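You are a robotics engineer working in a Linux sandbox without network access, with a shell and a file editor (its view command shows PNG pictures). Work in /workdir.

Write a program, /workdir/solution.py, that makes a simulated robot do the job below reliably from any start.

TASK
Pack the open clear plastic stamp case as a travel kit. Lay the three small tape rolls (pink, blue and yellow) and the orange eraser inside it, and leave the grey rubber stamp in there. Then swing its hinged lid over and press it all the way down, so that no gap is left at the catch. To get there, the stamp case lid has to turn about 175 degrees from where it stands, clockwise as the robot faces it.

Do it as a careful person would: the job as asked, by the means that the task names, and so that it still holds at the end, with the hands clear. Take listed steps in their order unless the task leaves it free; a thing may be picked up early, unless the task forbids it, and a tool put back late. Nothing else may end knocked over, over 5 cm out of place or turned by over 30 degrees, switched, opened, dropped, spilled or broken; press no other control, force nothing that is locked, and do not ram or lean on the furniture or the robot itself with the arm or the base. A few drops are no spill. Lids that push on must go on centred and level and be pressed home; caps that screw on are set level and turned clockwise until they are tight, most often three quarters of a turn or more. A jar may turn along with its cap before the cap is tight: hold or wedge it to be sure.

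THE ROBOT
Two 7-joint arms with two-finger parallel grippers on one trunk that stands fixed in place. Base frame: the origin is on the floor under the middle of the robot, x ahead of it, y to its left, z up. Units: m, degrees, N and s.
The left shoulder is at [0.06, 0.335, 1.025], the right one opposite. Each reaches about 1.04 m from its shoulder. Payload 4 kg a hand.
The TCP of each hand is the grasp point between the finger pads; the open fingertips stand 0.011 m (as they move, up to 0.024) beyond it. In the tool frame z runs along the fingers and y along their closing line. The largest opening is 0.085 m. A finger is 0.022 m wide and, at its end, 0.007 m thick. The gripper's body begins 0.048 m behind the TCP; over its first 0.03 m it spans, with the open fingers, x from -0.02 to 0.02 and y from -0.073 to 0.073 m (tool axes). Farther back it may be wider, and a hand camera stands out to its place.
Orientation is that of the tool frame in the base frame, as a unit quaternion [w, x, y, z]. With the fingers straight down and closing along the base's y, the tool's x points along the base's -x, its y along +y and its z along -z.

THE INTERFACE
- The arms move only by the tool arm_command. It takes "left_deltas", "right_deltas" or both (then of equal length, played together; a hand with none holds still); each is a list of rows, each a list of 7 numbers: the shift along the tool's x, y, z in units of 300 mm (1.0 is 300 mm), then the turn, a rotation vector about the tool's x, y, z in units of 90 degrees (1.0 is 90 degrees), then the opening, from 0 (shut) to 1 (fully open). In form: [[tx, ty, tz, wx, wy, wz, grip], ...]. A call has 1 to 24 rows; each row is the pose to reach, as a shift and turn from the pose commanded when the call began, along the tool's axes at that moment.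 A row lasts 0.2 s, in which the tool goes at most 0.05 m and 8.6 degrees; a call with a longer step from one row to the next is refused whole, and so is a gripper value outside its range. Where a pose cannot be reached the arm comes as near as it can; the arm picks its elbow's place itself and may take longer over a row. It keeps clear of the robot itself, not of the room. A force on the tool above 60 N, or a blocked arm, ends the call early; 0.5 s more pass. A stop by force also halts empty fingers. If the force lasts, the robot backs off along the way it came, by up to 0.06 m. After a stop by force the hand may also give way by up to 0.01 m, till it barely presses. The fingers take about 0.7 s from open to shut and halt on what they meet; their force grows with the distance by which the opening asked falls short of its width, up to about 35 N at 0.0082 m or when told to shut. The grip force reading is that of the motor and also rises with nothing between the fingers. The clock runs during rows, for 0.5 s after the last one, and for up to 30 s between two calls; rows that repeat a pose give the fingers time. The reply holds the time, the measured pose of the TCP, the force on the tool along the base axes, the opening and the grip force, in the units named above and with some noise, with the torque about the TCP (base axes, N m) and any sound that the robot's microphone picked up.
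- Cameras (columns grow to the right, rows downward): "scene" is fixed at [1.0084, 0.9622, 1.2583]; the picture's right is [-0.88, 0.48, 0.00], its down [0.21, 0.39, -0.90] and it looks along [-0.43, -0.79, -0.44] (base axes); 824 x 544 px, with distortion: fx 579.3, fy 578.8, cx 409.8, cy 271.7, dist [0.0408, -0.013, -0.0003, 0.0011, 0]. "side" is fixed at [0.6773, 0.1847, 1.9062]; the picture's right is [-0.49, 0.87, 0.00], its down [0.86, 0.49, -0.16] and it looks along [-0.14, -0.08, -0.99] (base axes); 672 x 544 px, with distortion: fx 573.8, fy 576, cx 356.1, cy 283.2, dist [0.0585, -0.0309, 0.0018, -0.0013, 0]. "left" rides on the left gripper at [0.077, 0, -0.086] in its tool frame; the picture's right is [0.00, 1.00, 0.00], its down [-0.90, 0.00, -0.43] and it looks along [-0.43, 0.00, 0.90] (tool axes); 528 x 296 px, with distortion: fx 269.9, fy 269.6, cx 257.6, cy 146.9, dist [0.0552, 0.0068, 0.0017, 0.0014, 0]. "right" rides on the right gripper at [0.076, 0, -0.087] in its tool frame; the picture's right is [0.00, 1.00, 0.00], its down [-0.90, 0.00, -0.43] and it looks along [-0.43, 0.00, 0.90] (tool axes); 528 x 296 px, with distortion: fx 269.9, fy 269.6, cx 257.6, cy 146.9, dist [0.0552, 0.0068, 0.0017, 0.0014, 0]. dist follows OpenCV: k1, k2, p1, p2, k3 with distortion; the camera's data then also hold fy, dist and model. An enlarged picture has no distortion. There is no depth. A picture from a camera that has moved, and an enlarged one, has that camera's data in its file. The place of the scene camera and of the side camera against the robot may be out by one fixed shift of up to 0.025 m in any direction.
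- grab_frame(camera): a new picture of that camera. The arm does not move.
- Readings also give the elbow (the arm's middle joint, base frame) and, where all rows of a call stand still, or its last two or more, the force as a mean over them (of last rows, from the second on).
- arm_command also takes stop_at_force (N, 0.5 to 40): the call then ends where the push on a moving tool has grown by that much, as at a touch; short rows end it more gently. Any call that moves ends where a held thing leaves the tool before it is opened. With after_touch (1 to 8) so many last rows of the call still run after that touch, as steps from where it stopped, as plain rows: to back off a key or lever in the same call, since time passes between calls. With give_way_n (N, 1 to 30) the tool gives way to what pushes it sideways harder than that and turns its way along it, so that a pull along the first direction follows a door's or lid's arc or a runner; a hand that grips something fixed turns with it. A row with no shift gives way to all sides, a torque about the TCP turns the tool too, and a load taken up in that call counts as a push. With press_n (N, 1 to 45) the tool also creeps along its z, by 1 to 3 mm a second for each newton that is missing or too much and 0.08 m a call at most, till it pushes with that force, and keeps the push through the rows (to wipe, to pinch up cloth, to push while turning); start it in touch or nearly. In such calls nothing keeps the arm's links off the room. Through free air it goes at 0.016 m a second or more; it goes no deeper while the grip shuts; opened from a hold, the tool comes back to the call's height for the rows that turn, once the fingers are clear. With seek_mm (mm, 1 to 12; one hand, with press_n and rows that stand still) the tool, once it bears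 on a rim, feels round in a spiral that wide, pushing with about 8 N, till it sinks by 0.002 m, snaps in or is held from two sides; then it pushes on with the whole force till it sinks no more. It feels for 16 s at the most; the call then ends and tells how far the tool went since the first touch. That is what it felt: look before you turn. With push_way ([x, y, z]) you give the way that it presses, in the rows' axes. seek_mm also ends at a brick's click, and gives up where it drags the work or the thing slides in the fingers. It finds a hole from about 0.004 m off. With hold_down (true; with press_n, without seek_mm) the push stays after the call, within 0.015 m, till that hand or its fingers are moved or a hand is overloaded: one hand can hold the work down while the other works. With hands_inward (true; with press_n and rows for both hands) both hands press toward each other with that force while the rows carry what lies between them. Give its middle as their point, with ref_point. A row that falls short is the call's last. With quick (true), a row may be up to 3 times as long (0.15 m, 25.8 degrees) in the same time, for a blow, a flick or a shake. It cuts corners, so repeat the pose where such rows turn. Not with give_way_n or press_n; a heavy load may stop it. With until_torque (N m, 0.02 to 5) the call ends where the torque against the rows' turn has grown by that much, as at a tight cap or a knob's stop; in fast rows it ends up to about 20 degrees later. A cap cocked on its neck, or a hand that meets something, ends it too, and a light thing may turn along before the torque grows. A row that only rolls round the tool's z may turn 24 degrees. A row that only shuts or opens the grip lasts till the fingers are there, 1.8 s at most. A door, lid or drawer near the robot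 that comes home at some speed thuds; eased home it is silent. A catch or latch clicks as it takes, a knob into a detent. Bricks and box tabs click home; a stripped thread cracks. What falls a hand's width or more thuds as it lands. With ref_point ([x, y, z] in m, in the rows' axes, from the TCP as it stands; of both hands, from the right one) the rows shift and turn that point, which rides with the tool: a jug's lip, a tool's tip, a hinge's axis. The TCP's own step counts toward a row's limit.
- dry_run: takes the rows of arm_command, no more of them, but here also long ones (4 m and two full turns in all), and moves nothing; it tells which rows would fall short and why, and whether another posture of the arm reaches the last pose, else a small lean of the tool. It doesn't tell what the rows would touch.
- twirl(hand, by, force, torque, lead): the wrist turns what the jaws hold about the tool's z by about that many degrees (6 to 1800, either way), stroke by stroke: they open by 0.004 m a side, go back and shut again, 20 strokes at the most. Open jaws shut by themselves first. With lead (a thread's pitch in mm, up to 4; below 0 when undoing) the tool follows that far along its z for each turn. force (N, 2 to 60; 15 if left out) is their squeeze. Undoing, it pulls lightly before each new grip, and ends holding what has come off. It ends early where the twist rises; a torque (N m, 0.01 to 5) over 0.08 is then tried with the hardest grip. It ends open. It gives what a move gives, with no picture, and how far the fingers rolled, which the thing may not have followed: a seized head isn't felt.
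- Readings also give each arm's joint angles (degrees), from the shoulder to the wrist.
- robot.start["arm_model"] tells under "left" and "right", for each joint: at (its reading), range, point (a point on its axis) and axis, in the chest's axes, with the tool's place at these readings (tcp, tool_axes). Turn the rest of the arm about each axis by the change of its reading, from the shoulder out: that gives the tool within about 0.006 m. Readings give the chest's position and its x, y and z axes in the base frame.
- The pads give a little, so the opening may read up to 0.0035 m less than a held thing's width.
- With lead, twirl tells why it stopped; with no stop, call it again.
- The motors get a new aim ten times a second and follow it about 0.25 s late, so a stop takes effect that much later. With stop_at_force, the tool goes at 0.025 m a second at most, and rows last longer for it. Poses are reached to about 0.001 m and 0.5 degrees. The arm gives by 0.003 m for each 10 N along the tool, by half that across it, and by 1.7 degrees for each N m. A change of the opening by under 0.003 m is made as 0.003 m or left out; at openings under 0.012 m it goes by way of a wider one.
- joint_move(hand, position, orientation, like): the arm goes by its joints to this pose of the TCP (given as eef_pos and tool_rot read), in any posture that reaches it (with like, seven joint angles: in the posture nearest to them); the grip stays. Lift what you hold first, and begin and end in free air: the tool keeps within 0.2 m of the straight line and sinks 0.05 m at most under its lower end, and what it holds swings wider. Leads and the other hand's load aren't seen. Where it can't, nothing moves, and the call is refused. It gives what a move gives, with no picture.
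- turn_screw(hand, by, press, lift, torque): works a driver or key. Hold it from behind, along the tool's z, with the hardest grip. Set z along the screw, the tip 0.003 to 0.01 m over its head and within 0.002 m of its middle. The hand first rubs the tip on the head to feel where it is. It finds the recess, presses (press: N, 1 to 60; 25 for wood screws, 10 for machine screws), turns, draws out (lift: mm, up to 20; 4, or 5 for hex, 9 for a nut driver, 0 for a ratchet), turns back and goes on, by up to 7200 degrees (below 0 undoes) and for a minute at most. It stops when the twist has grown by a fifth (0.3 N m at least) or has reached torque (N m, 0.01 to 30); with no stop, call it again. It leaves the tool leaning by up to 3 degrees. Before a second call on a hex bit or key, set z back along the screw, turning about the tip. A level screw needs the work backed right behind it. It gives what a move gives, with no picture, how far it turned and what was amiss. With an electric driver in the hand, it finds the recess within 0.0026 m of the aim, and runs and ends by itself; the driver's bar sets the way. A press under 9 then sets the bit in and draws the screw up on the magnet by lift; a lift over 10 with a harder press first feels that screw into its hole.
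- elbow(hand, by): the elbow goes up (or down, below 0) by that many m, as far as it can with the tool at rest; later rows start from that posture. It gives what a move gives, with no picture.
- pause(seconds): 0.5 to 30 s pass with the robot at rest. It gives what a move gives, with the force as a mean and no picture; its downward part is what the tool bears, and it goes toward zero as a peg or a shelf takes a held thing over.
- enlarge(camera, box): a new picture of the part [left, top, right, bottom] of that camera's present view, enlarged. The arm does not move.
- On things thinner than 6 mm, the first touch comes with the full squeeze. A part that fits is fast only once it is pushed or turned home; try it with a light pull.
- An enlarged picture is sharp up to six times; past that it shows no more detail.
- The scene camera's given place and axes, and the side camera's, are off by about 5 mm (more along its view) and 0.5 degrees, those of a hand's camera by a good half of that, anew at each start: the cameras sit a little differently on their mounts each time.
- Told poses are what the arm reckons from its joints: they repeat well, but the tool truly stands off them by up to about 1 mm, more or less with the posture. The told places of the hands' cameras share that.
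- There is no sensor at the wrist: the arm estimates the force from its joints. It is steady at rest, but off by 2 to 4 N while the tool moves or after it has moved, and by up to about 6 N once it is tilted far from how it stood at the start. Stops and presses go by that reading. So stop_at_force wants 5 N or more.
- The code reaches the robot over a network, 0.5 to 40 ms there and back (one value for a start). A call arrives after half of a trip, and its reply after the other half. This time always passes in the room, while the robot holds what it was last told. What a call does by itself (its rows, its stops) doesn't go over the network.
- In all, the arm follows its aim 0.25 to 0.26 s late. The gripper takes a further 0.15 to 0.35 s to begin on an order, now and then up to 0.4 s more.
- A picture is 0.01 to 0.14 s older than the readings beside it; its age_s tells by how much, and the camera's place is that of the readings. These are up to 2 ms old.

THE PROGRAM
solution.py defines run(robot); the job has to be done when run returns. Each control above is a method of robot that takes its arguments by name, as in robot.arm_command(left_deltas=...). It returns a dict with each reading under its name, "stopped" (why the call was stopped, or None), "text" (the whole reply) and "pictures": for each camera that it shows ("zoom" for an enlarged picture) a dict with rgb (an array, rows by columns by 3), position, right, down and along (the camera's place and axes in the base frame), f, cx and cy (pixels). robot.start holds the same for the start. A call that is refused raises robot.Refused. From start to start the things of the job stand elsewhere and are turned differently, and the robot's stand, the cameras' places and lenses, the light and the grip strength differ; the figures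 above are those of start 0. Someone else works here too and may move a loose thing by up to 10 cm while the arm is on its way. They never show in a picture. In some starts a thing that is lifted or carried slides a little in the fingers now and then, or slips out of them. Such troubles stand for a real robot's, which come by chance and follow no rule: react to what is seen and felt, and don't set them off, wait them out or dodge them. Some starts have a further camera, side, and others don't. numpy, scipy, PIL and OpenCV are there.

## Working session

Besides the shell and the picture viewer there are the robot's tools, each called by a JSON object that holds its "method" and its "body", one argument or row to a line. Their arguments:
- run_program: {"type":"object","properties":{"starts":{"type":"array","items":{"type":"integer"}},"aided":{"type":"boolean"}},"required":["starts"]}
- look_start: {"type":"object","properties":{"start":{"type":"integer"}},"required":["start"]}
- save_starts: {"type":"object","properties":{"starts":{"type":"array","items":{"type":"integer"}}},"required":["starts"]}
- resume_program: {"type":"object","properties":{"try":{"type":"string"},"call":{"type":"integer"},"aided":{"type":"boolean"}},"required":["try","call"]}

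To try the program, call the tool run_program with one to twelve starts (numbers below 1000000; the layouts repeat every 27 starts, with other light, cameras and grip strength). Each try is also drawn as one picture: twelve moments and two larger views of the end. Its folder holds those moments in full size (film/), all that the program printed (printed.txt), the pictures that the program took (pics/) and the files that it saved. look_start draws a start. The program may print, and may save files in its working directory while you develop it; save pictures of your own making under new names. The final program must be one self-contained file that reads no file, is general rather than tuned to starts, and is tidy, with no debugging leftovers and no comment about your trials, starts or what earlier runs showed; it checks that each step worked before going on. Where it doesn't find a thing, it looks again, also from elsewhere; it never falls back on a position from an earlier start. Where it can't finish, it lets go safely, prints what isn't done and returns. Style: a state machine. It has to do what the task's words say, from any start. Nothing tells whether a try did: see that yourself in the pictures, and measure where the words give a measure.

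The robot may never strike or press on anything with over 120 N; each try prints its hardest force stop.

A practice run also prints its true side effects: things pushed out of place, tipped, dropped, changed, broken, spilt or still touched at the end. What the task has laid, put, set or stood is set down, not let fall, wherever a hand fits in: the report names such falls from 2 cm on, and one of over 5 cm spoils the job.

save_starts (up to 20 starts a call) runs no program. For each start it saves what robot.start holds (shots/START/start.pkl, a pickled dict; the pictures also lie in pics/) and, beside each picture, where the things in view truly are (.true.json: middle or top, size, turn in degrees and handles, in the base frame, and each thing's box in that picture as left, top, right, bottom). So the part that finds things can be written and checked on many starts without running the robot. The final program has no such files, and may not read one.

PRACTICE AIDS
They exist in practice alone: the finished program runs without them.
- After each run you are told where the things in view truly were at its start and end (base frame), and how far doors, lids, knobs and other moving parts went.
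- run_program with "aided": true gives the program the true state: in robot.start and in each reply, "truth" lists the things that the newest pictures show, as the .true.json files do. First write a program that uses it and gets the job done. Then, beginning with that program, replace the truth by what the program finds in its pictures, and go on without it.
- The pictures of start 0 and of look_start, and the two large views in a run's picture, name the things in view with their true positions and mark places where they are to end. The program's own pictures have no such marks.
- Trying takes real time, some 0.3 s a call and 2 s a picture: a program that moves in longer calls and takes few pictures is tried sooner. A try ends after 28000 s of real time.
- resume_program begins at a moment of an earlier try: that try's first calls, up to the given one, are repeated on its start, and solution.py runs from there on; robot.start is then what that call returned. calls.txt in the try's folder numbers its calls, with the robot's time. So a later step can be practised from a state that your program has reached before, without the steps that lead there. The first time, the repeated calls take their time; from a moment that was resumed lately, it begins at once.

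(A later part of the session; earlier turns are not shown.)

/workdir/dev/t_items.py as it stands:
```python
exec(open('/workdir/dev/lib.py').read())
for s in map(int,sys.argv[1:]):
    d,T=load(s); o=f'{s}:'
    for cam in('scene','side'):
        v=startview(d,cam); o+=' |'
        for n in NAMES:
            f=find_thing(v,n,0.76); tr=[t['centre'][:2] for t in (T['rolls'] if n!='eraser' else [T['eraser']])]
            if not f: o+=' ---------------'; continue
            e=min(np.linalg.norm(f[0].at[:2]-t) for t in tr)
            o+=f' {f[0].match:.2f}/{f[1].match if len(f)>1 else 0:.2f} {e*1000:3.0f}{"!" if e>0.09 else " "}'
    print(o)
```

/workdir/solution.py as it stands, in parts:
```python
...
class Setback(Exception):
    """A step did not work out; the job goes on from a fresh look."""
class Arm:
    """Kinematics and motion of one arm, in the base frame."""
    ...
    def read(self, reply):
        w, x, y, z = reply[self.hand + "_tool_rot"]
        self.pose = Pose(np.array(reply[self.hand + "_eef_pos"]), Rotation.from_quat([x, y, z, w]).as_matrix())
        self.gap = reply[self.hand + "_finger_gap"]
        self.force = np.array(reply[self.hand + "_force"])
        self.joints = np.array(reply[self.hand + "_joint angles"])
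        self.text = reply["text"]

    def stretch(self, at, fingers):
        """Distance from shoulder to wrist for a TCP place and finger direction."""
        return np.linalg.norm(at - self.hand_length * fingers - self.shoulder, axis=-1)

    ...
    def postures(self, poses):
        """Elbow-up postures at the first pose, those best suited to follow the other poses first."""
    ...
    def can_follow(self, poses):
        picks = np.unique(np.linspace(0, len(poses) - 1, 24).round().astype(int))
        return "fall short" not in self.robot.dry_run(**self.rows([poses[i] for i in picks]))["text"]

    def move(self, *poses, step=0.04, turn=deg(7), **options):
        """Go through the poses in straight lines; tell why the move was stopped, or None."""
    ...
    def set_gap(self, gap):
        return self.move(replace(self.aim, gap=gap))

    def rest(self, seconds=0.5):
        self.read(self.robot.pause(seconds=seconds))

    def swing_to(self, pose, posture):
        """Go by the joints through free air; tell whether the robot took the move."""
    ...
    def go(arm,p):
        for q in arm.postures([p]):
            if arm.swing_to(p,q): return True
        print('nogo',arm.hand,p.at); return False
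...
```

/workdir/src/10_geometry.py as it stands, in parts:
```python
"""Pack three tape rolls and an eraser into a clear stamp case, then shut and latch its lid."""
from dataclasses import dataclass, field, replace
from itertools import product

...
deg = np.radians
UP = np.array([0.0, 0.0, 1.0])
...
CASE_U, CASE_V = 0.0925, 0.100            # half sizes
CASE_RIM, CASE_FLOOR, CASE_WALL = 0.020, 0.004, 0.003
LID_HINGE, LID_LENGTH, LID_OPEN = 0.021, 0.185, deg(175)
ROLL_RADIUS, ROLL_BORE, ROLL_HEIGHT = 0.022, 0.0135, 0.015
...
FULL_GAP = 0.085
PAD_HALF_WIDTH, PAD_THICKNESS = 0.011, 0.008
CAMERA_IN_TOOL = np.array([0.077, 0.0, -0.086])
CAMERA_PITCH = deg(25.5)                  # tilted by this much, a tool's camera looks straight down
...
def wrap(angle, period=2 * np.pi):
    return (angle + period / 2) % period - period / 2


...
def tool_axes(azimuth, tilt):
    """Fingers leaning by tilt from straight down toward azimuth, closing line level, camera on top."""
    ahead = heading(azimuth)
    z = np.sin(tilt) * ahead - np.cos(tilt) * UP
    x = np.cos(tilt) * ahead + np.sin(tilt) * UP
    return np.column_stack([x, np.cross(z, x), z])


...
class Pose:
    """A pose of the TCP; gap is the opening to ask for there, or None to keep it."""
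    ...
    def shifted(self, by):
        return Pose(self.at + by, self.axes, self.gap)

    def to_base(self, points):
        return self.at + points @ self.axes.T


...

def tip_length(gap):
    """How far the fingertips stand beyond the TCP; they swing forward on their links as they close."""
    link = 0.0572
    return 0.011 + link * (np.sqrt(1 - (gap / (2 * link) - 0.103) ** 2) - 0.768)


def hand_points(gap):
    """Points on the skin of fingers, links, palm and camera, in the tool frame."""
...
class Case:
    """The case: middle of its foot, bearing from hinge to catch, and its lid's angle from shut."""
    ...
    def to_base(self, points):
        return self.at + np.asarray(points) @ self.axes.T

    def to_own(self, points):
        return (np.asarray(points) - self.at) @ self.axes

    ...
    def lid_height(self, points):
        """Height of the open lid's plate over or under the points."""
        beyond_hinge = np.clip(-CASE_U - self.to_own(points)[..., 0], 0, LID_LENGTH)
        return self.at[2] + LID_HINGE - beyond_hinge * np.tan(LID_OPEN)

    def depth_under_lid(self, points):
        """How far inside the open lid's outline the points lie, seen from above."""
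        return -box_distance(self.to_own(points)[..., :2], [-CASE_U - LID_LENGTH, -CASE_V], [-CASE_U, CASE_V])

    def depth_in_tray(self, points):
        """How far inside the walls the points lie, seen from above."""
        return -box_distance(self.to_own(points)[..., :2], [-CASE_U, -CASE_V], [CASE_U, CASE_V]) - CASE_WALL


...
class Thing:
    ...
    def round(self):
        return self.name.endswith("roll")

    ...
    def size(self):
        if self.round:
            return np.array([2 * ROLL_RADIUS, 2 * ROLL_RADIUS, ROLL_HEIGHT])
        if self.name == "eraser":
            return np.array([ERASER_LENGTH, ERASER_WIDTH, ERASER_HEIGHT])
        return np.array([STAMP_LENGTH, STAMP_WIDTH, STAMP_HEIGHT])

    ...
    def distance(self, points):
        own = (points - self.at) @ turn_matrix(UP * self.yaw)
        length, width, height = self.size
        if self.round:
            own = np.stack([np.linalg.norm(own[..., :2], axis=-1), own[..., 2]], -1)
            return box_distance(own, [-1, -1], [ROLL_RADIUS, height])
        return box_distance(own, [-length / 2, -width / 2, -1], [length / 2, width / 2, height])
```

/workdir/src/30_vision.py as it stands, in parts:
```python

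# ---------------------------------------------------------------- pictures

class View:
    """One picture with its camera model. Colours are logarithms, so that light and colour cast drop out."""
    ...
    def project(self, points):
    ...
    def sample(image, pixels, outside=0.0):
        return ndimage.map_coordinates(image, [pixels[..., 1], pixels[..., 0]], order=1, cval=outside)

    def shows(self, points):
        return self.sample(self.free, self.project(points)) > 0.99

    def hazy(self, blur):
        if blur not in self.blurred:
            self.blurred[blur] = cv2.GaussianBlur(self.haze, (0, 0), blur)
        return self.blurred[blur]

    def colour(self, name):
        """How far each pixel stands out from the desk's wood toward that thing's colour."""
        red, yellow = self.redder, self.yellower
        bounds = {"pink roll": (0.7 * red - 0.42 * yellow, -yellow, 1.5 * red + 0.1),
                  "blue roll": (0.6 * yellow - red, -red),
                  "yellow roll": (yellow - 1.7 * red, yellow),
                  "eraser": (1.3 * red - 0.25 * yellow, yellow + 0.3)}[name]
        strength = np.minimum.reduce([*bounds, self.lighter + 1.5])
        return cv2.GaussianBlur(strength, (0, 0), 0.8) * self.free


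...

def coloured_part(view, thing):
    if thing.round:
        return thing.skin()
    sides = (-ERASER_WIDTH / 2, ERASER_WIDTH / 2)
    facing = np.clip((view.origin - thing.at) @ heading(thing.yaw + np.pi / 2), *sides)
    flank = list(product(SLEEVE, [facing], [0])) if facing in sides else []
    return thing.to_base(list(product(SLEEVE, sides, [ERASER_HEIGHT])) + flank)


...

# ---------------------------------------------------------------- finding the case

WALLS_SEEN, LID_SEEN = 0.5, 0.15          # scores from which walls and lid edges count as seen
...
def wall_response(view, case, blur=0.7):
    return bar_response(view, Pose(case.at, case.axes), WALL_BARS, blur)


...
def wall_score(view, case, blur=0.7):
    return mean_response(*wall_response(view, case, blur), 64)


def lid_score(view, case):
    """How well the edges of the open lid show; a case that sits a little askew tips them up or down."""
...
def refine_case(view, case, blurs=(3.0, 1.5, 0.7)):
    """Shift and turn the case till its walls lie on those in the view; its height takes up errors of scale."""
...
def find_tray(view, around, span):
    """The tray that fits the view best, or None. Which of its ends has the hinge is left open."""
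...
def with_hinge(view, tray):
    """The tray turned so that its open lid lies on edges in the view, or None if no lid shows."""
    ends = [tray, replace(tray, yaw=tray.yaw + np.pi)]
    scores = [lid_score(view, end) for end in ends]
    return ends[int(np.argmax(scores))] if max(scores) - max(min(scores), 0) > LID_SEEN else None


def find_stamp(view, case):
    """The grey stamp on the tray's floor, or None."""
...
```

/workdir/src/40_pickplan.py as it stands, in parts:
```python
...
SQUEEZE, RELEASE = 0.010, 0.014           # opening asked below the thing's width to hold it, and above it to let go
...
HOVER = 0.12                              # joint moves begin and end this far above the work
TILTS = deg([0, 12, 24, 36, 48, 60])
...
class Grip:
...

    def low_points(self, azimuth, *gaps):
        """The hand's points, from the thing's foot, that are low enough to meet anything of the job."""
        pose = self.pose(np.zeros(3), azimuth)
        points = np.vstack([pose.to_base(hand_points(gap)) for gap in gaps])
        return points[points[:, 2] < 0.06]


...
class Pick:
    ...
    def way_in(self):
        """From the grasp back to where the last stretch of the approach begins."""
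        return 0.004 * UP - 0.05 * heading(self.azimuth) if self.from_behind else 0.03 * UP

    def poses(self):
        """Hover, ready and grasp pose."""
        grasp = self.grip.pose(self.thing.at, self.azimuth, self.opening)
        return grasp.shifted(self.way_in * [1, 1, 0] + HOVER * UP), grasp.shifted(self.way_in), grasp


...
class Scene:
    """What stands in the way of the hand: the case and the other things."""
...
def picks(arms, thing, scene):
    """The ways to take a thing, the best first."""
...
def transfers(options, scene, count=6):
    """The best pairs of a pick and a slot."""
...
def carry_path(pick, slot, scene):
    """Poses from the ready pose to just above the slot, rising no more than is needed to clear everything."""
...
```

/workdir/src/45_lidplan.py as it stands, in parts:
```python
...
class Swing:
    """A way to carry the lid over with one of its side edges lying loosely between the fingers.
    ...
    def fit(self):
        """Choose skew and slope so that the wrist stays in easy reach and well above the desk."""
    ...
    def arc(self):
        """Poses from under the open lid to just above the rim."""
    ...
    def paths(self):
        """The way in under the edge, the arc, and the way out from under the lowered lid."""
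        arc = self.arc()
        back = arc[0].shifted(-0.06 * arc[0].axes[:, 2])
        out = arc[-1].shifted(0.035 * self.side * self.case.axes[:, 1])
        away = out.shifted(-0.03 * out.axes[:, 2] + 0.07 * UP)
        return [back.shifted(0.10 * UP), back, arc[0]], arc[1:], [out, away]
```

View /workdir/pics/m_plana.png

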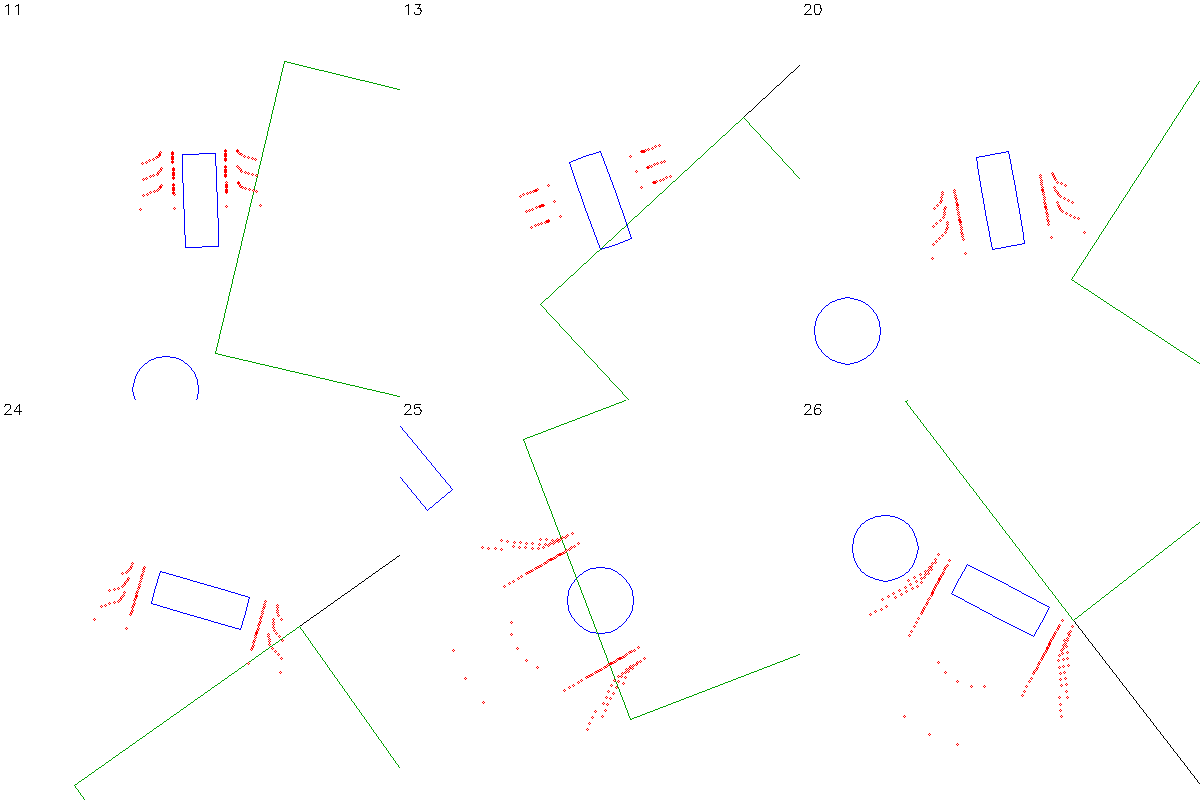

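```bash
cd /workdir; cat > src/50_job.py <<'EOF'


# ---------------------------------------------------------------- the robot: looking and getting about

USUAL_DESK = 0.75                         # a first guess at a desk's height; it is measured before anything is gripped
NEAR, WHOLE_CASE, FAR = 0.24, 0.36, 0.46  # camera distances for one thing, for the case, and for a search
SEARCH_GRID = [(0.65, 0), (0.62, 0.4), (0.62, -0.4), (0.4, 0.2), (0.4, -0.2), (0.25, 0.65), (0.25, -0.65),
               (0.85, 0.25), (0.85, -0.25), (0.6, 0.75), (0.6, -0.75)]
GUARD = 8                                 # newtons at which a careful move stops


class Body:
    """Both arms and the cameras. One arm works at a time while the other waits by its shoulder."""

    def __init__(self, robot):
        self.robot = robot
        self.arms = [Arm(robot, hand) for hand in ("left", "right")]
        self.parked = set()
        self.desk = USUAL_DESK

    def view(self, picture):
        return View(picture, [(arm.pose, arm.gap) for arm in self.arms])

    def look(self, camera):
        return self.view(self.robot.grab_frame(camera=camera)["pictures"][camera])

    def rise(self, arm):
        missing = self.desk + HOVER + 0.01 - arm.aim.at[2]
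        if missing > 0.005:
            arm.move(arm.aim.shifted(missing * UP))

    def park(self, arm):
        if arm in self.parked:
            return
        self.rise(arm)
        for x, y in ((0.38, 0.45), (0.4, 0.35), (0.33, 0.3)):
            pose = Pose(np.array([x, arm.outward * y, self.desk + 0.38]), tool_axes(0, deg(10)))
            if any(arm.swing_to(pose, posture) for posture in arm.postures([pose])):
                self.parked.add(arm)
                return

    def travel(self, arm, poses):
        """Bring the arm to the first pose, in a posture from which it can follow the rest; tell whether it could."""
        for posture in arm.postures(poses):
            for other in self.arms:
                if other is not arm:
                    self.park(other)
            self.parked.discard(arm)
            self.rise(arm)
            if arm.swing_to(poses[0], posture) and (len(poses) == 1 or arm.can_follow(poses[1:])):
                return True
        return False

    def arms_for(self, place):
        return sorted(self.arms, key=lambda arm: np.linalg.norm(place - arm.shoulder) + 0.08 * (arm in self.parked))

    def view_of(self, place, distance, turn=0.0):
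        """A hand camera's view of a place, from as straight above as the arm allows, or None."""
        for arm, lean in product(self.arms_for(place), deg([0, 10, -10, 20, -20, 30, 40, 50])):
            azimuth = arm.azimuth(place) + turn
            axes = tool_axes(azimuth, lean + CAMERA_PITCH - deg(4))
            pose = Pose(place - distance * tool_axes(azimuth, lean)[:, 2] - axes @ CAMERA_IN_TOOL, axes)
            pose.at[2] = max(pose.at[2], self.desk + HOVER)
            if 0.33 < arm.stretch(pose.at, axes[:, 2]) < 0.69 and self.travel(arm, [pose]):
                if arm.aim.gap < FULL_GAP - 0.01:
                    arm.set_gap(FULL_GAP)
                return self.look(arm.hand)
        return None

    def viewpoints(self, last_seen, spot, distance):
        """Where to look: where it was, from near and far; where a fixed camera suggests; then all over the desk."""
        ahead = np.array([0.55, 0, self.desk])
        if last_seen is not None:
            yield last_seen, distance, 0.0
            yield last_seen, FAR, deg(35)
        for arm in self.arms:
            self.park(arm)
        for camera in ("side", "scene"):
            if camera in self.robot.start["pictures"] and (hint := spot(self.look(camera), ahead, 0.9)):
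                yield hint.at, FAR, deg(-35)
        places = [np.array([x, y, self.desk]) for x, y in SEARCH_GRID]
        for place in sorted(places, key=lambda p: np.linalg.norm(p - (ahead if last_seen is None else last_seen))):
            yield place, FAR, 0.0

    def search(self, what, last_seen, spot, distance):
        """Look till spot(view, around, span) finds the thing in the middle of a view from that distance."""
        for place, how_far, turn in self.viewpoints(last_seen, spot, distance):
            for _ in range(3):
                view = self.view_of(place, how_far, turn)
                found = view and spot(view, place, how_far)
                if not found:
                    break
                if how_far == distance and np.linalg.norm((found.at - place)[:2]) < 0.2 * distance:
                    return view, found
                place, how_far = np.array([*found.at[:2], self.desk]), distance
        raise Setback(f"the {what} was not found")

    @staticmethod
    def feel_to(arm, pose, force=GUARD):
        """Go slowly to the pose, stopping at a touch; tell by how much the tool fell short."""
        for _ in range(2):
            before = arm.pose.at
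            stopped = arm.move(pose, stop_at_force=force)
            short = np.linalg.norm(arm.pose.at - pose.at)
            if not stopped or short < 0.004 or np.linalg.norm(arm.pose.at - before) < 0.002:
                break
        return short

    def reach_over(self, spot):
        """Bring shut fingertips over a spot; give the arm and the pose in which they would just touch it."""
        for arm, tilt in product(self.arms_for(spot), TILTS[1:]):
            axes = tool_axes(arm.azimuth(spot), tilt)
            pose = Pose(spot - axes @ [-PAD_HALF_WIDTH, 0, tip_length(0)], axes, 0.0)
            hover = pose.shifted(HOVER * UP)
            if arm.stretch(hover.at, axes[:, 2]) < 0.65 and self.travel(arm, [hover, pose]):
                arm.set_gap(0.0)
                return arm, pose
        raise Setback("no arm reaches the place to be touched")

    @staticmethod
    def tip_height(arm):
        return arm.pose.to_base(hand_points(0.0))[:, 2].min()


# ---------------------------------------------------------------- the job

NAMES = ("pink roll", "blue roll", "yellow roll", "eraser")
TRIES = 6                                 # for each thing, and for each other step


class State(Enum):
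    GLANCE = auto()
    GAUGE_DESK = auto()
    TAKE_STOCK = auto()
    FIND_THING = auto()
    PICK_UP = auto()
    CARRY = auto()
    SET_DOWN = auto()
    SWING_LID = auto()
    PRESS_LID = auto()
    CONFIRM = auto()
    FINISHED = auto()


class Job:
    """The state machine. Each state's method does its step, checks it, and names the next state.

    A step that does not work out raises Setback; the job then goes on from a fresh look at the case.
    """

    def __init__(self, robot):
        self.robot, self.body = robot, Body(robot)
        self.case = self.stamp = None
        self.places = {}                  # rough places of the case and the things, to look there first
        self.things = {}                  # the things as a hand camera last saw them
        self.name = self.pick = self.slot = None          # the thing in work and the plan for it
        self.tries, self.spoilt = Counter(), []
        self.gauged = self.holding = self.swung = self.pressed = False

    def run(self):
        state = State.GLANCE
        while state is not State.FINISHED:
            try:
                state = getattr(self, state.name.lower())()
            except (Setback, self.robot.Refused) as setback:
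                print(f"{state.name}: {setback}")
                state = self.recover(state)
        self.finish()

    def recover(self, failed):
        if self.holding:
            self.put_back()
        if failed not in (State.FIND_THING, State.PICK_UP, State.CARRY, State.SET_DOWN):
            self.tries[failed] += 1
        if self.tries[failed] >= (2 if failed in (State.GAUGE_DESK, State.TAKE_STOCK, State.CONFIRM) else TRIES):
            return State.FINISHED
        if self.swung:
            return State.PRESS_LID
        return State.TAKE_STOCK if self.gauged else State.GAUGE_DESK

    def finish(self):
        for arm in self.body.arms:
            self.body.park(arm)
        undone = [f"the {name} is not in the case" for name in NAMES if not self.is_packed(name)]
        if not self.pressed:
            undone.append("the lid is not pressed shut")
        print("Not done: " + "; ".join(undone) if undone else "Done: the case is packed and shut.")

    # ------------------------------------------------------------ what is where

    def scene(self, without=None):
        others = [thing for name, thing in self.things.items() if name != without]
        return Scene(self.case, others + [self.stamp] if self.stamp else others)

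    def spot(self, view, name, around=None, span=1.3):
        """The thing in this view, on the desk or on the tray's floor, or None."""
        found = find_thing(view, name, self.body.desk, around, span)
        if not found or found[0].match < SURE_MATCH:
            return None
        if self.case and self.case.depth_in_tray(found[0].at) > 0:
            return raised(view, found[0], self.body.desk + CASE_FLOOR)
        return found[0]

    def note_things(self, view):
        """Bring the list of things up to date; one that is gone from its place in plain view is struck off."""
        for name in NAMES:
            if thing := self.spot(view, name):
                self.things[name], self.places[name] = thing, thing.at
            elif name in self.things and view.shows(self.things[name].skin()).all():
                del self.things[name]

    def is_packed(self, name):
        """Whether the thing lies on the tray's floor, and on neither the rim nor another thing."""
        if name not in self.things or not self.case:
            return False
        skin = self.things[name].skin()[::2]
        return (self.case.depth_in_tray(skin).min() > -0.003
                and all(other.distance(skin - UP).min() > -0.003 for other in self.scene(name).others))

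    def locate_case(self):
        """Look at the case from above and note where it and everything near it is; give that view."""
        view, tray = self.body.search("case", self.places.get("case"), find_tray, WHOLE_CASE)
        if not self.gauged:
            self.body.desk = tray.at[2]
        yaw = self.case.yaw if self.case else self.find_hinge(view, tray)
        tray.yaw = yaw + wrap(tray.yaw - yaw, np.pi)
        case = Case(np.array([*tray.at[:2], self.body.desk]), tray.yaw)
        if stamp := find_stamp(view, tray):
            self.stamp = carried_along(stamp, tray, case)
        elif self.stamp:
            self.stamp = carried_along(self.stamp, self.case, case)
        self.case, self.places["case"] = case, case.at
        self.note_things(view)
        return view, tray

    def find_hinge(self, view, tray):
        """The bearing from hinge to catch, told by the open lid's edges in this view or in further ones."""
        for turn in deg([0, 50, -50, 90]):
            if case := tray and with_hinge(view, tray):
                return case.yaw
            view = self.body.view_of(self.places.get("case", tray and tray.at), FAR, turn)
            tray = view and find_tray(view, self.places["case"], FAR)
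        raise Setback("the lid was not found")

    def case_has_moved(self, view):
        """Whether walls that should show in this close view are missing."""
        fitted = refine_case(view, self.case, (6.0, 3.0, 1.5))
        response, seen = wall_response(view, fitted, 1.5)
        astray = np.linalg.norm((fitted.at - self.case.at)[:2]) > 0.015
        return wall_response(view, self.case)[1].sum() >= 12 and (astray or response.sum() < 0.25 * seen.sum())

    # ------------------------------------------------------------ states: getting ready

    def glance(self):
        """Take rough places from the first pictures."""
        views = [self.body.view(picture) for picture in self.robot.start["pictures"].values()]
        ahead = np.array([0.55, 0, self.body.desk])
        trays = [(wall_score(view, tray), tray) for view in views if (tray := find_tray(view, ahead, 0.8))]
        if trays:
            self.places["case"] = max(trays, key=lambda entry: entry[0])[1].at
        for name in NAMES:
            if sightings := [thing for view in views if (thing := self.spot(view, name))]:
                self.places[name] = max(sightings, key=lambda thing: thing.match).at
        return State.GAUGE_DESK

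    def gauge_desk(self):
        """Find the case, and touch a free place on its floor to learn how high the desk is."""
        self.locate_case()
        spots = self.case.to_base([(u, v, CASE_FLOOR) for u, v in product((0, -0.03, 0.03), repeat=2)])
        room = np.minimum(self.scene().distance(spots), 0.04)
        arm, pose = self.body.reach_over(spots[room.argmax()])
        arm.move(pose.shifted(0.03 * UP))
        short = self.body.feel_to(arm, pose.shifted(-0.04 * UP), force=6)
        floor = self.body.tip_height(arm)
        self.body.rise(arm)
        if short < 0.004 or short > 0.065:
            raise Setback("the tray's floor was not felt where it was seen")
        self.body.desk, self.gauged = floor - CASE_FLOOR, True
        return State.TAKE_STOCK

    def take_stock(self):
        """See what lies in the tray, and choose the next thing: first those that are hardest to get at."""
        self.locate_case()
        missing = [name for name in NAMES if not self.is_packed(name)]
        if not missing:
            return State.SWING_LID
        missing = [name for name in missing if self.tries[name] < TRIES]
        if not missing:
            return State.FINISHED
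        self.name = max(missing, key=lambda name: self.case.depth_under_lid(self.places[name]) - 0.1 * self.tries[name]
                        if name in self.places else -9)
        self.tries[self.name] += 1
        return State.FIND_THING

    # ------------------------------------------------------------ states: one thing into the tray

    def find_thing(self):
        """Look at the chosen thing from close by."""
        name = self.name
        view, thing = self.body.search(name, self.places.get(name),
                                       lambda view, around, span: self.spot(view, name, around, span), NEAR)
        self.note_things(view)
        self.things[name] = self.on_or_under_lid(view, thing) if self.case.depth_under_lid(thing.at) > 0 else thing
        return State.TAKE_STOCK if self.is_packed(name) else State.PICK_UP

    def on_or_under_lid(self, view, thing):
        """Tell by a second view from the side whether a thing seen through the lid lies on it or below it."""
        second = self.body.view_of(thing.at + 0.09 * view.axes[0], NEAR)
        again = second and self.spot(second, thing.name, thing.at, 0.06)
        if not again:
            return thing
        lid = self.case.lid_height(thing.at) + 0.001
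        on_lid = raised(view, thing, lid)
        agrees = np.linalg.norm(on_lid.at - raised(second, again, lid).at) < np.linalg.norm(thing.at - again.at)
        return on_lid if agrees else thing

    def pick_up(self):
        """Plan, come close, look once more, grip and lift."""
        scene = self.scene(without=self.name)
        options = [pick for pick in picks(self.body.arms, self.things[self.name], scene)
                   if not any(pick.resembles(other) for other in self.spoilt)]
        for pick, self.slot in transfers(options, scene):
            hover, ready, grasp = pick.poses()
            onward = carry_path(pick, self.slot, scene)[::4] + [pick.grip.pose(self.slot.thing.at, self.slot.azimuth)]
            if self.body.travel(pick.arm, [hover, ready, grasp, *onward]):
                break
        else:
            raise Setback(f"no way to reach the {self.name} was found")
        arm, above = pick.arm, ready.shifted((0.03 - pick.way_in[2]) * UP)
        arm.set_gap(pick.opening)
        if arm.move(above) or pick.from_behind and self.body.feel_to(arm, ready) > 0.005:
            self.spoilt.append(pick)
            raise Setback(f"the way to the {self.name} is blocked")
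        self.pick = pick = self.aimed_anew(pick)
        _, ready, grasp = pick.poses()
        arm.move(ready)
        if self.body.feel_to(arm, grasp) < 0.006:
            arm.set_gap(pick.grip.width - SQUEEZE)
            self.holding = pick.grip.holds(arm.gap)
            if not self.holding:
                arm.set_gap(pick.opening)
        arm.move(replace(ready, gap=None), step=0.01)
        if not self.holding:
            self.spoilt.append(pick)
            raise Setback(f"the fingers did not get hold of the {self.name}")
        self.check_hold()
        return State.CARRY

    def aimed_anew(self, pick):
        """The pick, set right by a look from just before the thing."""
        view = self.body.look(pick.arm.hand)
        seen = self.spot(view, self.name, pick.thing.at, 0.2)
        if not seen:
            raise Setback(f"the {self.name} is no longer there")
        seen = raised(view, seen, pick.thing.at[2])
        turn = 0.0 if seen.round else wrap(seen.yaw - pick.thing.yaw, np.pi)
        self.things[self.name], self.places[self.name] = seen, seen.at
        if np.linalg.norm(seen.at - pick.thing.at) > 0.015 or abs(turn) > deg(12):
            raise Setback(f"the {self.name} has been moved")
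        return replace(pick, thing=seen, azimuth=pick.azimuth + turn)

    def check_hold(self):
        arm = self.pick.arm
        if not self.pick.grip.holds(arm.gap):
            arm.rest()
            self.holding = False
            self.places[self.name] = np.array([*arm.pose.at[:2], self.body.desk])
            del self.things[self.name]
            arm.set_gap(self.pick.grip.width + RELEASE)
            raise Setback(f"the {self.name} slipped out of the fingers")

    def carry(self):
        """Carry the thing low over to its place, and see that the tray is still there."""
        arm = self.pick.arm
        stopped = arm.move(*carry_path(self.pick, self.slot, self.scene(without=self.name)))
        self.check_hold()
        if stopped:
            self.spoilt.append(self.pick)
            raise Setback(f"the carry ended early: {stopped}")
        if self.tries["case moved"] < 3 and self.case_has_moved(self.body.look(arm.hand)):
            self.tries["case moved"] += 1
            raise Setback("the case is not where it was")
        return State.SET_DOWN

    def set_down(self):
        """Lower the thing onto the tray's floor and let go."""
        arm, grip = self.pick.arm, self.pick.grip
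        short = self.body.feel_to(arm, grip.pose(self.slot.thing.at + 0.0005 * UP, self.slot.azimuth))
        self.check_hold()
        if short > 0.009:
            raise Setback(f"the {self.name} met something above the tray's floor")
        self.let_go(self.slot.thing)
        return State.TAKE_STOCK

    def let_go(self, thing):
        self.pick.arm.set_gap(self.pick.grip.width + RELEASE)
        self.holding = False
        self.things[self.name], self.places[self.name] = thing, thing.at
        self.pick.arm.move(self.pick.arm.aim.shifted(0.03 * UP), step=0.015)

    def put_back(self):
        """Set the held thing down again where its carry began, or where it is if it cannot get there."""
        pick, arm = self.pick, self.pick.arm
        path = carry_path(pick, self.slot, self.scene(without=self.name))
        arm.move(*way_back(path, arm.pose))
        self.body.feel_to(arm, replace(arm.aim, at=np.array([*arm.aim.at[:2], pick.poses()[2].at[2]])))
        self.let_go(replace(pick.thing, at=pick.thing.at + (arm.pose.at - pick.poses()[2].at) * [1, 1, 0]))

    # ------------------------------------------------------------ states: the lid

    def swing_lid(self):
        """Take a side edge of the lid loosely between the fingers and bring it over."""
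        view = self.body.view_of(self.case.to_base([-CASE_U - LID_LENGTH / 2, 0, 0]), WHOLE_CASE)
        for swing in swings(self.body.arms, self.case, view, self.spoilt)[:6]:
            (hover, before, under), arc, way_out = swing.paths()
            if self.body.travel(swing.arm, [hover, before, under, *arc[::4], *way_out]):
                break
        else:
            raise Setback("no way to swing the lid was found")
        arm = swing.arm
        arm.set_gap(hover.gap)
        arm.move(before)
        if self.tries["case moved"] < 5 and self.case_has_moved(self.body.look(arm.hand)):
            self.tries["case moved"] += 1
            raise Setback("the case is not where it was")
        self.spoilt.append(swing)
        if self.body.feel_to(arm, under) > 0.006:
            arm.move(before)
            raise Setback("the way under the lid's edge is blocked")
        if stopped := arm.move(*arc):
            arm.move(*way_back([before, under, *arc], arm.pose))
            raise Setback(f"the swing ended early: {stopped}")
        arm.move(way_out[0], step=0.004)
        arm.move(way_out[1])
        self.swung = True
        return State.PRESS_LID

    def press_lid(self):
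        """Press the lid down by the catch, and feel whether it lies on the rim."""
        view, tray = self.locate_case()
        if lid_score(view, tray) > 2 * LID_SEEN:
            self.swung = False
            raise Setback("the lid is still open")
        arm, pose = self.body.reach_over(self.case.to_base([CASE_U - 0.025, 0, LID_TOP]))
        arm.move(pose.shifted(0.02 * UP))
        force = 15 + 5 * min(self.tries[State.PRESS_LID], 3)
        arm.move(pose.shifted(-0.0008 * force * UP), stop_at_force=force)
        gap = self.body.tip_height(arm) - self.case.at[2] - LID_TOP
        self.body.rise(arm)
        if gap < -0.006:
            self.swung = False
            raise Setback("no lid was felt over the tray")
        if gap > 0.003:
            raise Setback(f"the lid still stands {gap * 1000:.0f} mm high")
        self.pressed = True
        return State.CONFIRM

    def confirm(self):
        """A last look: the lid is over the tray, and everything is under it."""
        view, tray = self.locate_case()
        if lid_score(view, tray) > 2 * LID_SEEN:
            self.swung = self.pressed = False
            raise Setback("the lid is open again")
        return State.FINISHED


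def run(robot):
    Job(robot).run()
EOF
python3 - <<'EOF'
s=open('/workdir/src/10_geometry.py').read()
s=s.replace("from dataclasses import dataclass, field, replace\n","from collections import Counter\nfrom dataclasses import dataclass, replace\nfrom enum import Enum, auto\n")
s=s.replace("LID_HINGE, LID_LENGTH, LID_OPEN = 0.021, 0.185, deg(175)","LID_HINGE, LID_TOP, LID_LENGTH, LID_OPEN = 0.021, 0.022, 0.185, deg(175)")
s=s.replace('''def tip_length(gap):''','''def way_back(path, pose):
    """The path from its pose nearest to the given one back to its start."""
    return path[int(np.argmin([np.linalg.norm(other.at - pose.at) for other in path]))::-1]


def tip_length(gap):''')
s+='''

def carried_along(thing, before, after):
    """A thing in the tray after the case has gone from one place to another."""
    return replace(thing, at=after.to_base(before.to_own(thing.at)), yaw=thing.yaw + after.yaw - before.yaw)
'''
open('/workdir/src/10_geometry.py','w').write(s)
s=open('/workdir/src/30_vision.py').read()
s=s.replace('''

def coloured_part''','''SURE_MATCH = 0.8                          # overlap of blob and model from which a thing counts as seen


def coloured_part''',1)
s=s.replace('''# ---------------------------------------------------------------- finding the case
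''','''def raised(view, thing, height):
    """The thing moved along its line of sight till its foot is at that height."""
    sight = view.origin - thing.at - UP * thing.size[2] / 2
    return replace(thing, at=thing.at + sight * (height - thing.at[2]) / sight[2])


# ---------------------------------------------------------------- finding the case
''')
s=s.replace('''    def hazy(self, blur):''','''    def cluttered(self, points):
        """The share of these places on the desk that look like neither wood nor a dark mat."""
        pixels = self.project(points)
        odd = (np.hypot(self.redder, self.yellower) > 0.2) & (self.lighter > -0.1)
        return float(self.sample(odd * self.free, pixels).mean())

    def hazy(self, blur):''')
open('/workdir/src/30_vision.py','w').write(s)
s=open('/workdir/src/40_pickplan.py').read()
s=s.replace('''    def low_points(self''','''    def holds(self, gap):
        return self.width - SQUEEZE + 0.003 < gap < self.width + 0.006

    def low_points(self''')
s=s.replace('''    def poses(self):
        """Hover, ready''','''    def resembles(self, other):
        return (isinstance(other, Pick) and np.linalg.norm(self.thing.at - other.thing.at) < 0.008
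                and self.grip == other.grip and abs(wrap(self.azimuth - other.azimuth)) < deg(25))

    def poses(self):
        """Hover, ready''')
open('/workdir/src/40_pickplan.py','w').write(s)
s=open('/workdir/src/45_lidplan.py').read()
s+='''
    def resembles(self, other):
        return isinstance(other, Swing) and (self.side, self.radius) == (other.side, other.radius)

    def footprint(self):
        """Places on the desk that the lower finger passes closely over on its way in."""
        reach = product(self.radius + np.array([-0.015, 0, 0.015]), CASE_V + np.arange(-0.025, 0.03, 0.01))
        return self.case.to_base([(-CASE_U - along, self.side * out, 0.01) for along, out in reach])


def swings(arms, case, view, spoilt):
    """The ways to swing the lid, the best first; the view shows what lies under its edges."""
    found = [Swing(*choice).fit() for choice in product(arms, [case], (-1, 1), (0.08, 0.11, 0.14, 0.165))]
    for swing in found:
        swing.cost += 20 * sum(swing.resembles(other) for other in spoilt) + (0.165 - swing.radius) / 0.02
        swing.cost += 20 * view.cluttered(swing.footprint()) if view else 0
    return sorted(found, key=lambda swing: swing.cost)
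'''
open('/workdir/src/45_lidplan.py','w').write(s)
EOF
cat > dev/x_log.py <<'EOF'


# ---- development logging
import time as _time, pickle as _pickle
class Spy:
    def __init__(s,r): s.r=r; s.start=r.start; s.Refused=r.Refused; s.last=r.start; s.n=0; s.log=open('log.txt','w'); s.lid=None; s.t=0
    def say(s,*a): print(*a,file=s.log,flush=True)
    def __getattr__(s,n):
        def f(**k):
            s.n+=1
            try: o=getattr(s.r,n)(**k)
            except s.Refused as e: s.say(f'   #{s.n} {n} REFUSED',str(e)[:200]); raise
            if n=='dry_run':
                if 'fall short' in o['text']: s.say(f'   #{s.n} dry',o['text'][:300])
                return o
            s.last=o; s.t=o.get('time_s',0)
            for t in o.get('truth',[]):
                if t['name']=='stamp case lid': s.lid=t
            h=k.get('hand') or k.get('camera') or ('left' if 'left_deltas' in k else 'right')
            snd=[l for l in o['text'].split('\n') if 'sound' in l.lower() or 'heard' in l.lower()]
            if h in('left','right'):
                s.say(f"   #{s.n} {n[:5]} {h[0]} t{s.t:.0f} p{o[h+'_eef_pos']} g{o[h+'_finger_gap']} F{o[h+'_force']}",o.get('stopped') or '',*snd,(s.lid['now'],s.lid['pivot'],s.lid['axis'][:2]) if s.lid else '')
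            return o
        return f
def _wrap(name):
    f=getattr(Job,name)
    def g(self):
        r=self.robot; r.say(name.upper(),self.name if name in('find_thing','pick_up') else '')
        try: return f(self)
        except Setback as e: r.say('  SETBACK',e); raise
        finally:
            if name=='gauge_desk': r.say('  desk',self.body.desk)
            if name in('take_stock','confirm','press_lid') and self.case: r.say('  case',self.case.at.round(4),round(np.degrees(self.case.yaw),1),{n[0]:((self.case.to_own(t.at)[:2]*1000).round().tolist(),round(t.match,2)) for n,t in self.things.items()},self.stamp and round(self.stamp.match,2))
            if name=='pick_up' and self.pick: p=self.pick; r.say('  pick',p.arm.hand,round(np.degrees(p.grip.tilt)),p.grip.width,p.grip.offset,'az',round(np.degrees(p.azimuth)),p.opening,p.from_behind,round(p.cost,1),p.thing.at.round(4),'slot',(self.case.to_own(self.slot.thing.at)[:2]*1000).round(),round(self.slot.cost,1))
            if name=='swing_lid' and self.spoilt and isinstance(self.spoilt[-1],Swing): w=self.spoilt[-1]; r.say('  swing',w.arm.hand,w.side,w.radius,round(w.cost,1))
    setattr(Job,name,g)
for _s in State:
    if _s is not State.FINISHED: _wrap(_s.name.lower())
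_chm=Job.case_has_moved
def _chm2(self,view):
    f=refine_case(view,self.case,(6.0,3.0,1.5)); a,b=wall_response(view,f,1.5)
    self.robot.say('  moved?',((f.at-self.case.at)*1000).round(),b.sum(),round(a.sum()/max(b.sum(),1),2)); return _chm(self,view)
Job.case_has_moved=_chm2
def run(robot):
    t=_time.time(); robot=Spy(robot); Job(robot).run(); robot.say('END',round(robot.t),'s sim',round(_time.time()-t),'s real')
EOF
cat > dev/build.sh <<'EOF'
#!/bin/sh
cd /workdir; cat src/*.py "$@" > solution.py; python3 -c "import ast;ast.parse(open('solution.py').read())"; python3 -m pyflakes solution.py 2>/dev/null; wc -l solution.py
EOF
chmod +x dev/build.sh; dev/build.sh dev/x_log.py; python3 dev/t_items.py $(seq 0 12)
```

```text
1469 solution.py
0: | 0.96/0.67   7  0.97/0.25  13  0.95/0.22   7  0.90/0.45  13  | 0.97/0.05  10  0.98/0.04  16  0.97/0.00  12  0.83/0.28  17 
1: | 0.97/0.22  48  0.97/0.08  36  0.95/0.00  54  0.96/0.43  38  | 0.97/0.68  17  0.95/0.04  19  0.97/0.00  17  0.91/0.24  18 
2: | 0.94/0.56  30  0.98/0.05  21  0.95/0.00  27  0.91/0.31  21  | 0.97/0.43  20  0.96/0.08  16  0.97/0.00  19  0.88/0.52  18 
3: | 0.98/0.39  14  0.96/0.07  20  0.98/0.00  13  0.93/0.31  19  | 0.97/0.40   6  0.98/0.46   8  0.96/0.03   5  0.90/0.42   8 
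4: | 0.95/0.43  35  0.98/0.08  25  0.96/0.00  32  0.95/0.46  24  | 0.98/0.52  17  0.98/0.47  13  0.97/0.00  17  0.85/0.27  13 
5: | 0.97/0.25   5  0.96/0.00  30  0.97/0.00   5  0.83/0.43  33  | 0.96/0.62  15  0.98/0.00  14  0.96/0.00  14  0.86/0.00  15 
6: | 0.96/0.34  34  0.97/0.09  21  0.38/0.00  24  0.93/0.49  24  | 0.97/0.61  15  0.94/0.04  13  0.96/0.00  14  0.82/0.24  10 
7: | 0.98/0.42  21  0.97/0.00  44  0.98/0.00  26  0.91/0.44  37  | 0.97/0.60  19  0.95/0.08  22  0.96/0.00  18  0.86/0.42  20 
8: | 0.98/0.44   8  0.96/0.54  13  0.98/0.11  10  0.94/0.60  15  | 0.98/0.16  19  0.97/0.07  19  0.97/0.00  20  0.89/0.39  18 
9: | 0.96/0.32  12  0.96/0.15   8  0.95/0.11   9  0.90/0.44   7  | 0.98/0.38  16  0.98/0.07  15  0.97/0.00  16  0.86/0.26  17 
10: | 0.98/0.66   9  0.96/0.36  15  0.98/0.19   8  0.67/0.46  12  | 0.98/0.06  19  0.98/0.04  19  0.97/0.00  19  0.85/0.00  18 
11: | 0.97/0.67   8  0.98/0.17   7  0.96/0.00   9  0.95/0.45   7  | 0.95/0.69   9  0.97/0.05  11  0.96/0.00   9  0.81/0.40  11 
12: | 0.95/0.40  43  0.98/0.09  12  0.95/0.08  43  0.94/0.48  15  | 0.97/0.66  21  0.98/0.48  12  0.95/0.00  20  0.84/0.39  14 
```

{"method": "run_program", "body": {
  "starts": [0,2],
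  "aided": true
}}

```text
start 0: the program crashed; ended at 21 s after 3 calls; force stops 0; side effects: none; picture: runs/007_start0/film.png
truly, at the start (base frame, m): washi tape roll middle [0.591, -0.216, 0.767], turned 157.0 degrees; stamp case top [0.733, 0.198, 0.766], turned -101.0 degrees; washi tape roll middle [0.644, 0.427, 0.767], turned -82.0 degrees; washi tape roll middle [0.688, 0.002, 0.767], turned 48.0 degrees; eraser middle [0.697, 0.588, 0.766], turned 81.0 degrees; stamp case lid middle [0.769, 0.38, 0.791], turned to 175.0 degrees (shut 0.0, open 175.0)
truly, at the end (base frame, m): washi tape roll middle [0.591, -0.216, 0.767], turned 157.0 degrees; stamp case top [0.733, 0.198, 0.766], turned -101.0 degrees; washi tape roll middle [0.644, 0.427, 0.767], turned -82.0 degrees; washi tape roll middle [0.688, 0.002, 0.767], turned 48.0 degrees; eraser middle [0.697, 0.588, 0.766], turned 81.0 degrees; stamp case lid middle [0.769, 0.38, 0.791], turned to 175.0 degrees (shut 0.0, open 175.0); stamp case middle [0.733, 0.198, 0.772], turned -101.0 degrees; cling stamp middle [0.669, 0.256, 0.766], turned -100.0 degrees; pebble picture offcut middle [0.85, 0.415, 0.764], its own corners [[0.832, 0.427, 0.764], [0.829, 0.411, 0.764], [0.868, 0.403, 0.763], [0.871, 0.419, 0.764]], 100% lying open; cream paper sheet middle [0.892, 0.463, 0.763], its own corners [[0.821, 0.527, 0.763], [0.814, 0.407, 0.763], [0.963, 0.398, 0.763], [0.971, 0.518, 0.763]], 100% lying open; journal front pages middle [0.998, 0.08, 0.771], turned to 180.8 degrees (shut 0.0, open 183.0); night picture middle [0.905, 0.459, 0.764], its own corners [[0.885, 0.493, 0.764], [0.875, 0.434, 0.764], [0.924, 0.426, 0.764], [0.935, 0.485, 0.764]], 100% lying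 open; tree picture middle [0.947, 0.442, 0.765], its own corners [[0.972, 0.512, 0.764], [0.873, 0.435, 0.764], [0.921, 0.372, 0.763], [1.02, 0.448, 0.766]], 100% lying open
truly, parts that move: stamp case lid turns from 0 (shut) to 175 (open) degrees: 175 at the start, 175 to 175 on the way, 175 at the end; journal front pages turns from 0 (shut) to 183 (open) degrees: 180.8 at the start, 180.8 to 180.8 on the way, 180.8 at the end
Traceback (most recent call last):
  File "solution.py", line 1469, in run
    t=_time.time(); robot=Spy(robot); Job(robot).run(); robot.say('END',round(robot.t),'s sim',round(_time.time()-t),'s real')
                                      ~~~~~~~~~~~~~~^^
  File "solution.py", line 1120, in run
    state = getattr(self, state.name.lower())()
  File "solution.py", line 1453, in g
    try: return f(self)
                ~^^^^^^
  File "solution.py", line 1224, in gauge_desk
    self.locate_case()
    ~~~~~~~~~~~~~~~~^^
  File "solution.py", line 1178, in locate_case
    view, tray = self.body.search("case", self.places.get("case"), find_tray, WHOLE_CASE)
                 ~~~~~~~~~~~~~~~~^^^^^^^^^^^^^^^^^^^^^^^^^^^^^^^^^^^^^^^^^^^^^^^^^^^^^^^^
  File "solution.py", line 1045, in search
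    view = self.view_of(place, how_far, turn)
  File "solution.py", line 1023, in view_of
    return self.look(arm.hand)
           ~~~~~~~~~^^^^^^^^^^
  File "solution.py", line 981, in look
    return self.view(self.robot.grab_frame(camera=camera)["pictures"][camera])
                     ~~~~~~~~~~~~~~~~~~~~~^^^^^^^^^^^^^^^
  File "solution.py", line 1446, in f
    s.say(f"   #{s.n} {n[:5]} {h[0]} t{s.t:.0f} p{o[h+'_eef_pos']} g{o[h+'_finger_gap']} F{o[h+'_force']}",o.get('stopped') or '',*snd,(s.lid['now'],s.lid['pivot'],s.lid['axis'][:2]) if s.lid else '')
                                                  ~^^^^^^^^^^^^^^
KeyError: 'left_eef_pos'

start 2: the program crashed; ended at 20 s after 3 calls; force stops 0; side effects: none; picture: runs/007_start2/film.png
truly, at the start (base frame, m): washi tape roll middle [0.691, -0.288, 0.767], turned 41.0 degrees; stamp case top [0.668, 0.096, 0.764], turned -176.0 degrees; washi tape roll middle [0.68, 0.391, 0.767], turned 0.0 degrees; washi tape roll middle [0.707, -0.139, 0.767], turned 177.0 degrees; eraser middle [0.588, 0.298, 0.766], turned -157.0 degrees; stamp case lid middle [0.853, 0.11, 0.789], turned to 175.0 degrees (shut 0.0, open 175.0)
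truly, at the end (base frame, m): washi tape roll middle [0.691, -0.288, 0.767], turned 41.0 degrees; stamp case top [0.668, 0.096, 0.764], turned -176.0 degrees; washi tape roll middle [0.68, 0.391, 0.767], turned 0.0 degrees; washi tape roll middle [0.707, -0.139, 0.767], turned 177.0 degrees; eraser middle [0.588, 0.298, 0.766], turned -157.0 degrees; stamp case lid middle [0.853, 0.11, 0.789], turned to 175.0 degrees (shut 0.0, open 175.0); stamp case middle [0.668, 0.096, 0.77], turned -176.0 degrees; cling stamp middle [0.706, 0.173, 0.765], turned -174.0 degrees; pebble picture offcut middle [0.85, 0.365, 0.764], its own corners [[0.832, 0.377, 0.764], [0.829, 0.361, 0.764], [0.868, 0.353, 0.763], [0.871, 0.369, 0.764]], 100% lying open; journal front pages middle [0.998, 0.03, 0.771], turned to 180.8 degrees (shut 0.0, open 183.0)
truly, parts that move: stamp case lid turns from 0 (shut) to 175 (open) degrees: 175 at the start, 175 to 175 on the way, 175 at the end; journal front pages turns from 0 (shut) to 183 (open) degrees: 180.8 at the start, 180.8 to 180.8 on the way, 180.8 at the end
Traceback (most recent call last):
  File "solution.py", line 1469, in run
    t=_time.time(); robot=Spy(robot); Job(robot).run(); robot.say('END',round(robot.t),'s sim',round(_time.time()-t),'s real')
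                                      ~~~~~~~~~~~~~~^^
  File "solution.py", line 1120, in run
    state = getattr(self, state.name.lower())()
  File "solution.py", line 1453, in g
    try: return f(self)
                ~^^^^^^
  File "solution.py", line 1224, in gauge_desk
    self.locate_case()
    ~~~~~~~~~~~~~~~~^^
  File "solution.py", line 1178, in locate_case
    view, tray = self.body.search("case", self.places.get("case"), find_tray, WHOLE_CASE)
                 ~~~~~~~~~~~~~~~~^^^^^^^^^^^^^^^^^^^^^^^^^^^^^^^^^^^^^^^^^^^^^^^^^^^^^^^^
  File "solution.py", line 1045, in search
    view = self.view_of(place, how_far, turn)
  File "solution.py", line 1023, in view_of
    return self.look(arm.hand)
           ~~~~~~~~~^^^^^^^^^^
  File "solution.py", line 981, in look
    return self.view(self.robot.grab_frame(camera=camera)["pictures"][camera])
                     ~~~~~~~~~~~~~~~~~~~~~^^^^^^^^^^^^^^^
  File "solution.py", line 1446, in f
    s.say(f"   #{s.n} {n[:5]} {h[0]} t{s.t:.0f} p{o[h+'_eef_pos']} g{o[h+'_finger_gap']} F{o[h+'_force']}",o.get('stopped') or '',*snd,(s.lid['now'],s.lid['pivot'],s.lid['axis'][:2]) if s.lid else '')
                                                  ~^^^^^^^^^^^^^^
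KeyError: 'left_eef_pos'
```

```bash
cd /workdir; sed -i "s/            if h in('left','right'):/            if n=='grab_frame': s.say(f'   #{s.n} picture',h)\n            elif h+'_eef_pos' in o:/" dev/x_log.py; dev/build.sh dev/x_log.py
```

```text
1470 solution.py
```

{"method": "run_program", "body": {
  "starts": [2],
  "aided": true
}}

```text
start 2: the program ran to its end; ended at 239 s after 136 calls; force stops 0; side effects: none; picture: runs/008_start2/film.png
truly, at the start (base frame, m): washi tape roll middle [0.691, -0.288, 0.767], turned 41.0 degrees; stamp case top [0.668, 0.096, 0.764], turned -176.0 degrees; washi tape roll middle [0.68, 0.391, 0.767], turned 0.0 degrees; washi tape roll middle [0.707, -0.139, 0.767], turned 177.0 degrees; eraser middle [0.588, 0.298, 0.766], turned -157.0 degrees; stamp case lid middle [0.853, 0.11, 0.789], turned to 175.0 degrees (shut 0.0, open 175.0)
truly, at the end (base frame, m): washi tape roll middle [0.7, 0.104, 0.771], turned 97.0 degrees; stamp case top [0.67, 0.089, 0.764], turned -177.0 degrees; washi tape roll middle [0.722, 0.049, 0.771], turned -19.0 degrees; washi tape roll middle [0.617, 0.123, 0.771], turned -175.0 degrees; eraser middle [0.634, 0.029, 0.77], turned -177.0 degrees; stamp case lid middle [0.67, 0.089, 0.781], turned to -0.0 degrees (shut 0.0, open 175.0)
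truly, parts that move: stamp case lid turns from 0 (shut) to 175 (open) degrees: 175 at the start, -0 to 175 on the way, -0 at the end; journal front pages turns from 0 (shut) to 183 (open) degrees: 180.8 at the start, 180.8 to 180.8 on the way, 180.8 at the end; pink clip jaw turns from 0 (shut) to 34 (open) degrees: 11.9 at the start, 11.9 to 11.9 on the way, 11.9 at the end; written journal page turns from 0 (shut) to 181 (open) degrees: -0 at the start, -0 to -0 on the way, -0 at the end; blue paint flip lid turns from 0 (shut) to 150 (open) degrees: -0 at the start, -0 to -0 on the way, -0 at the end
PICK_UP: the yellow roll has been moved
Done: the case is packed and shut.
```

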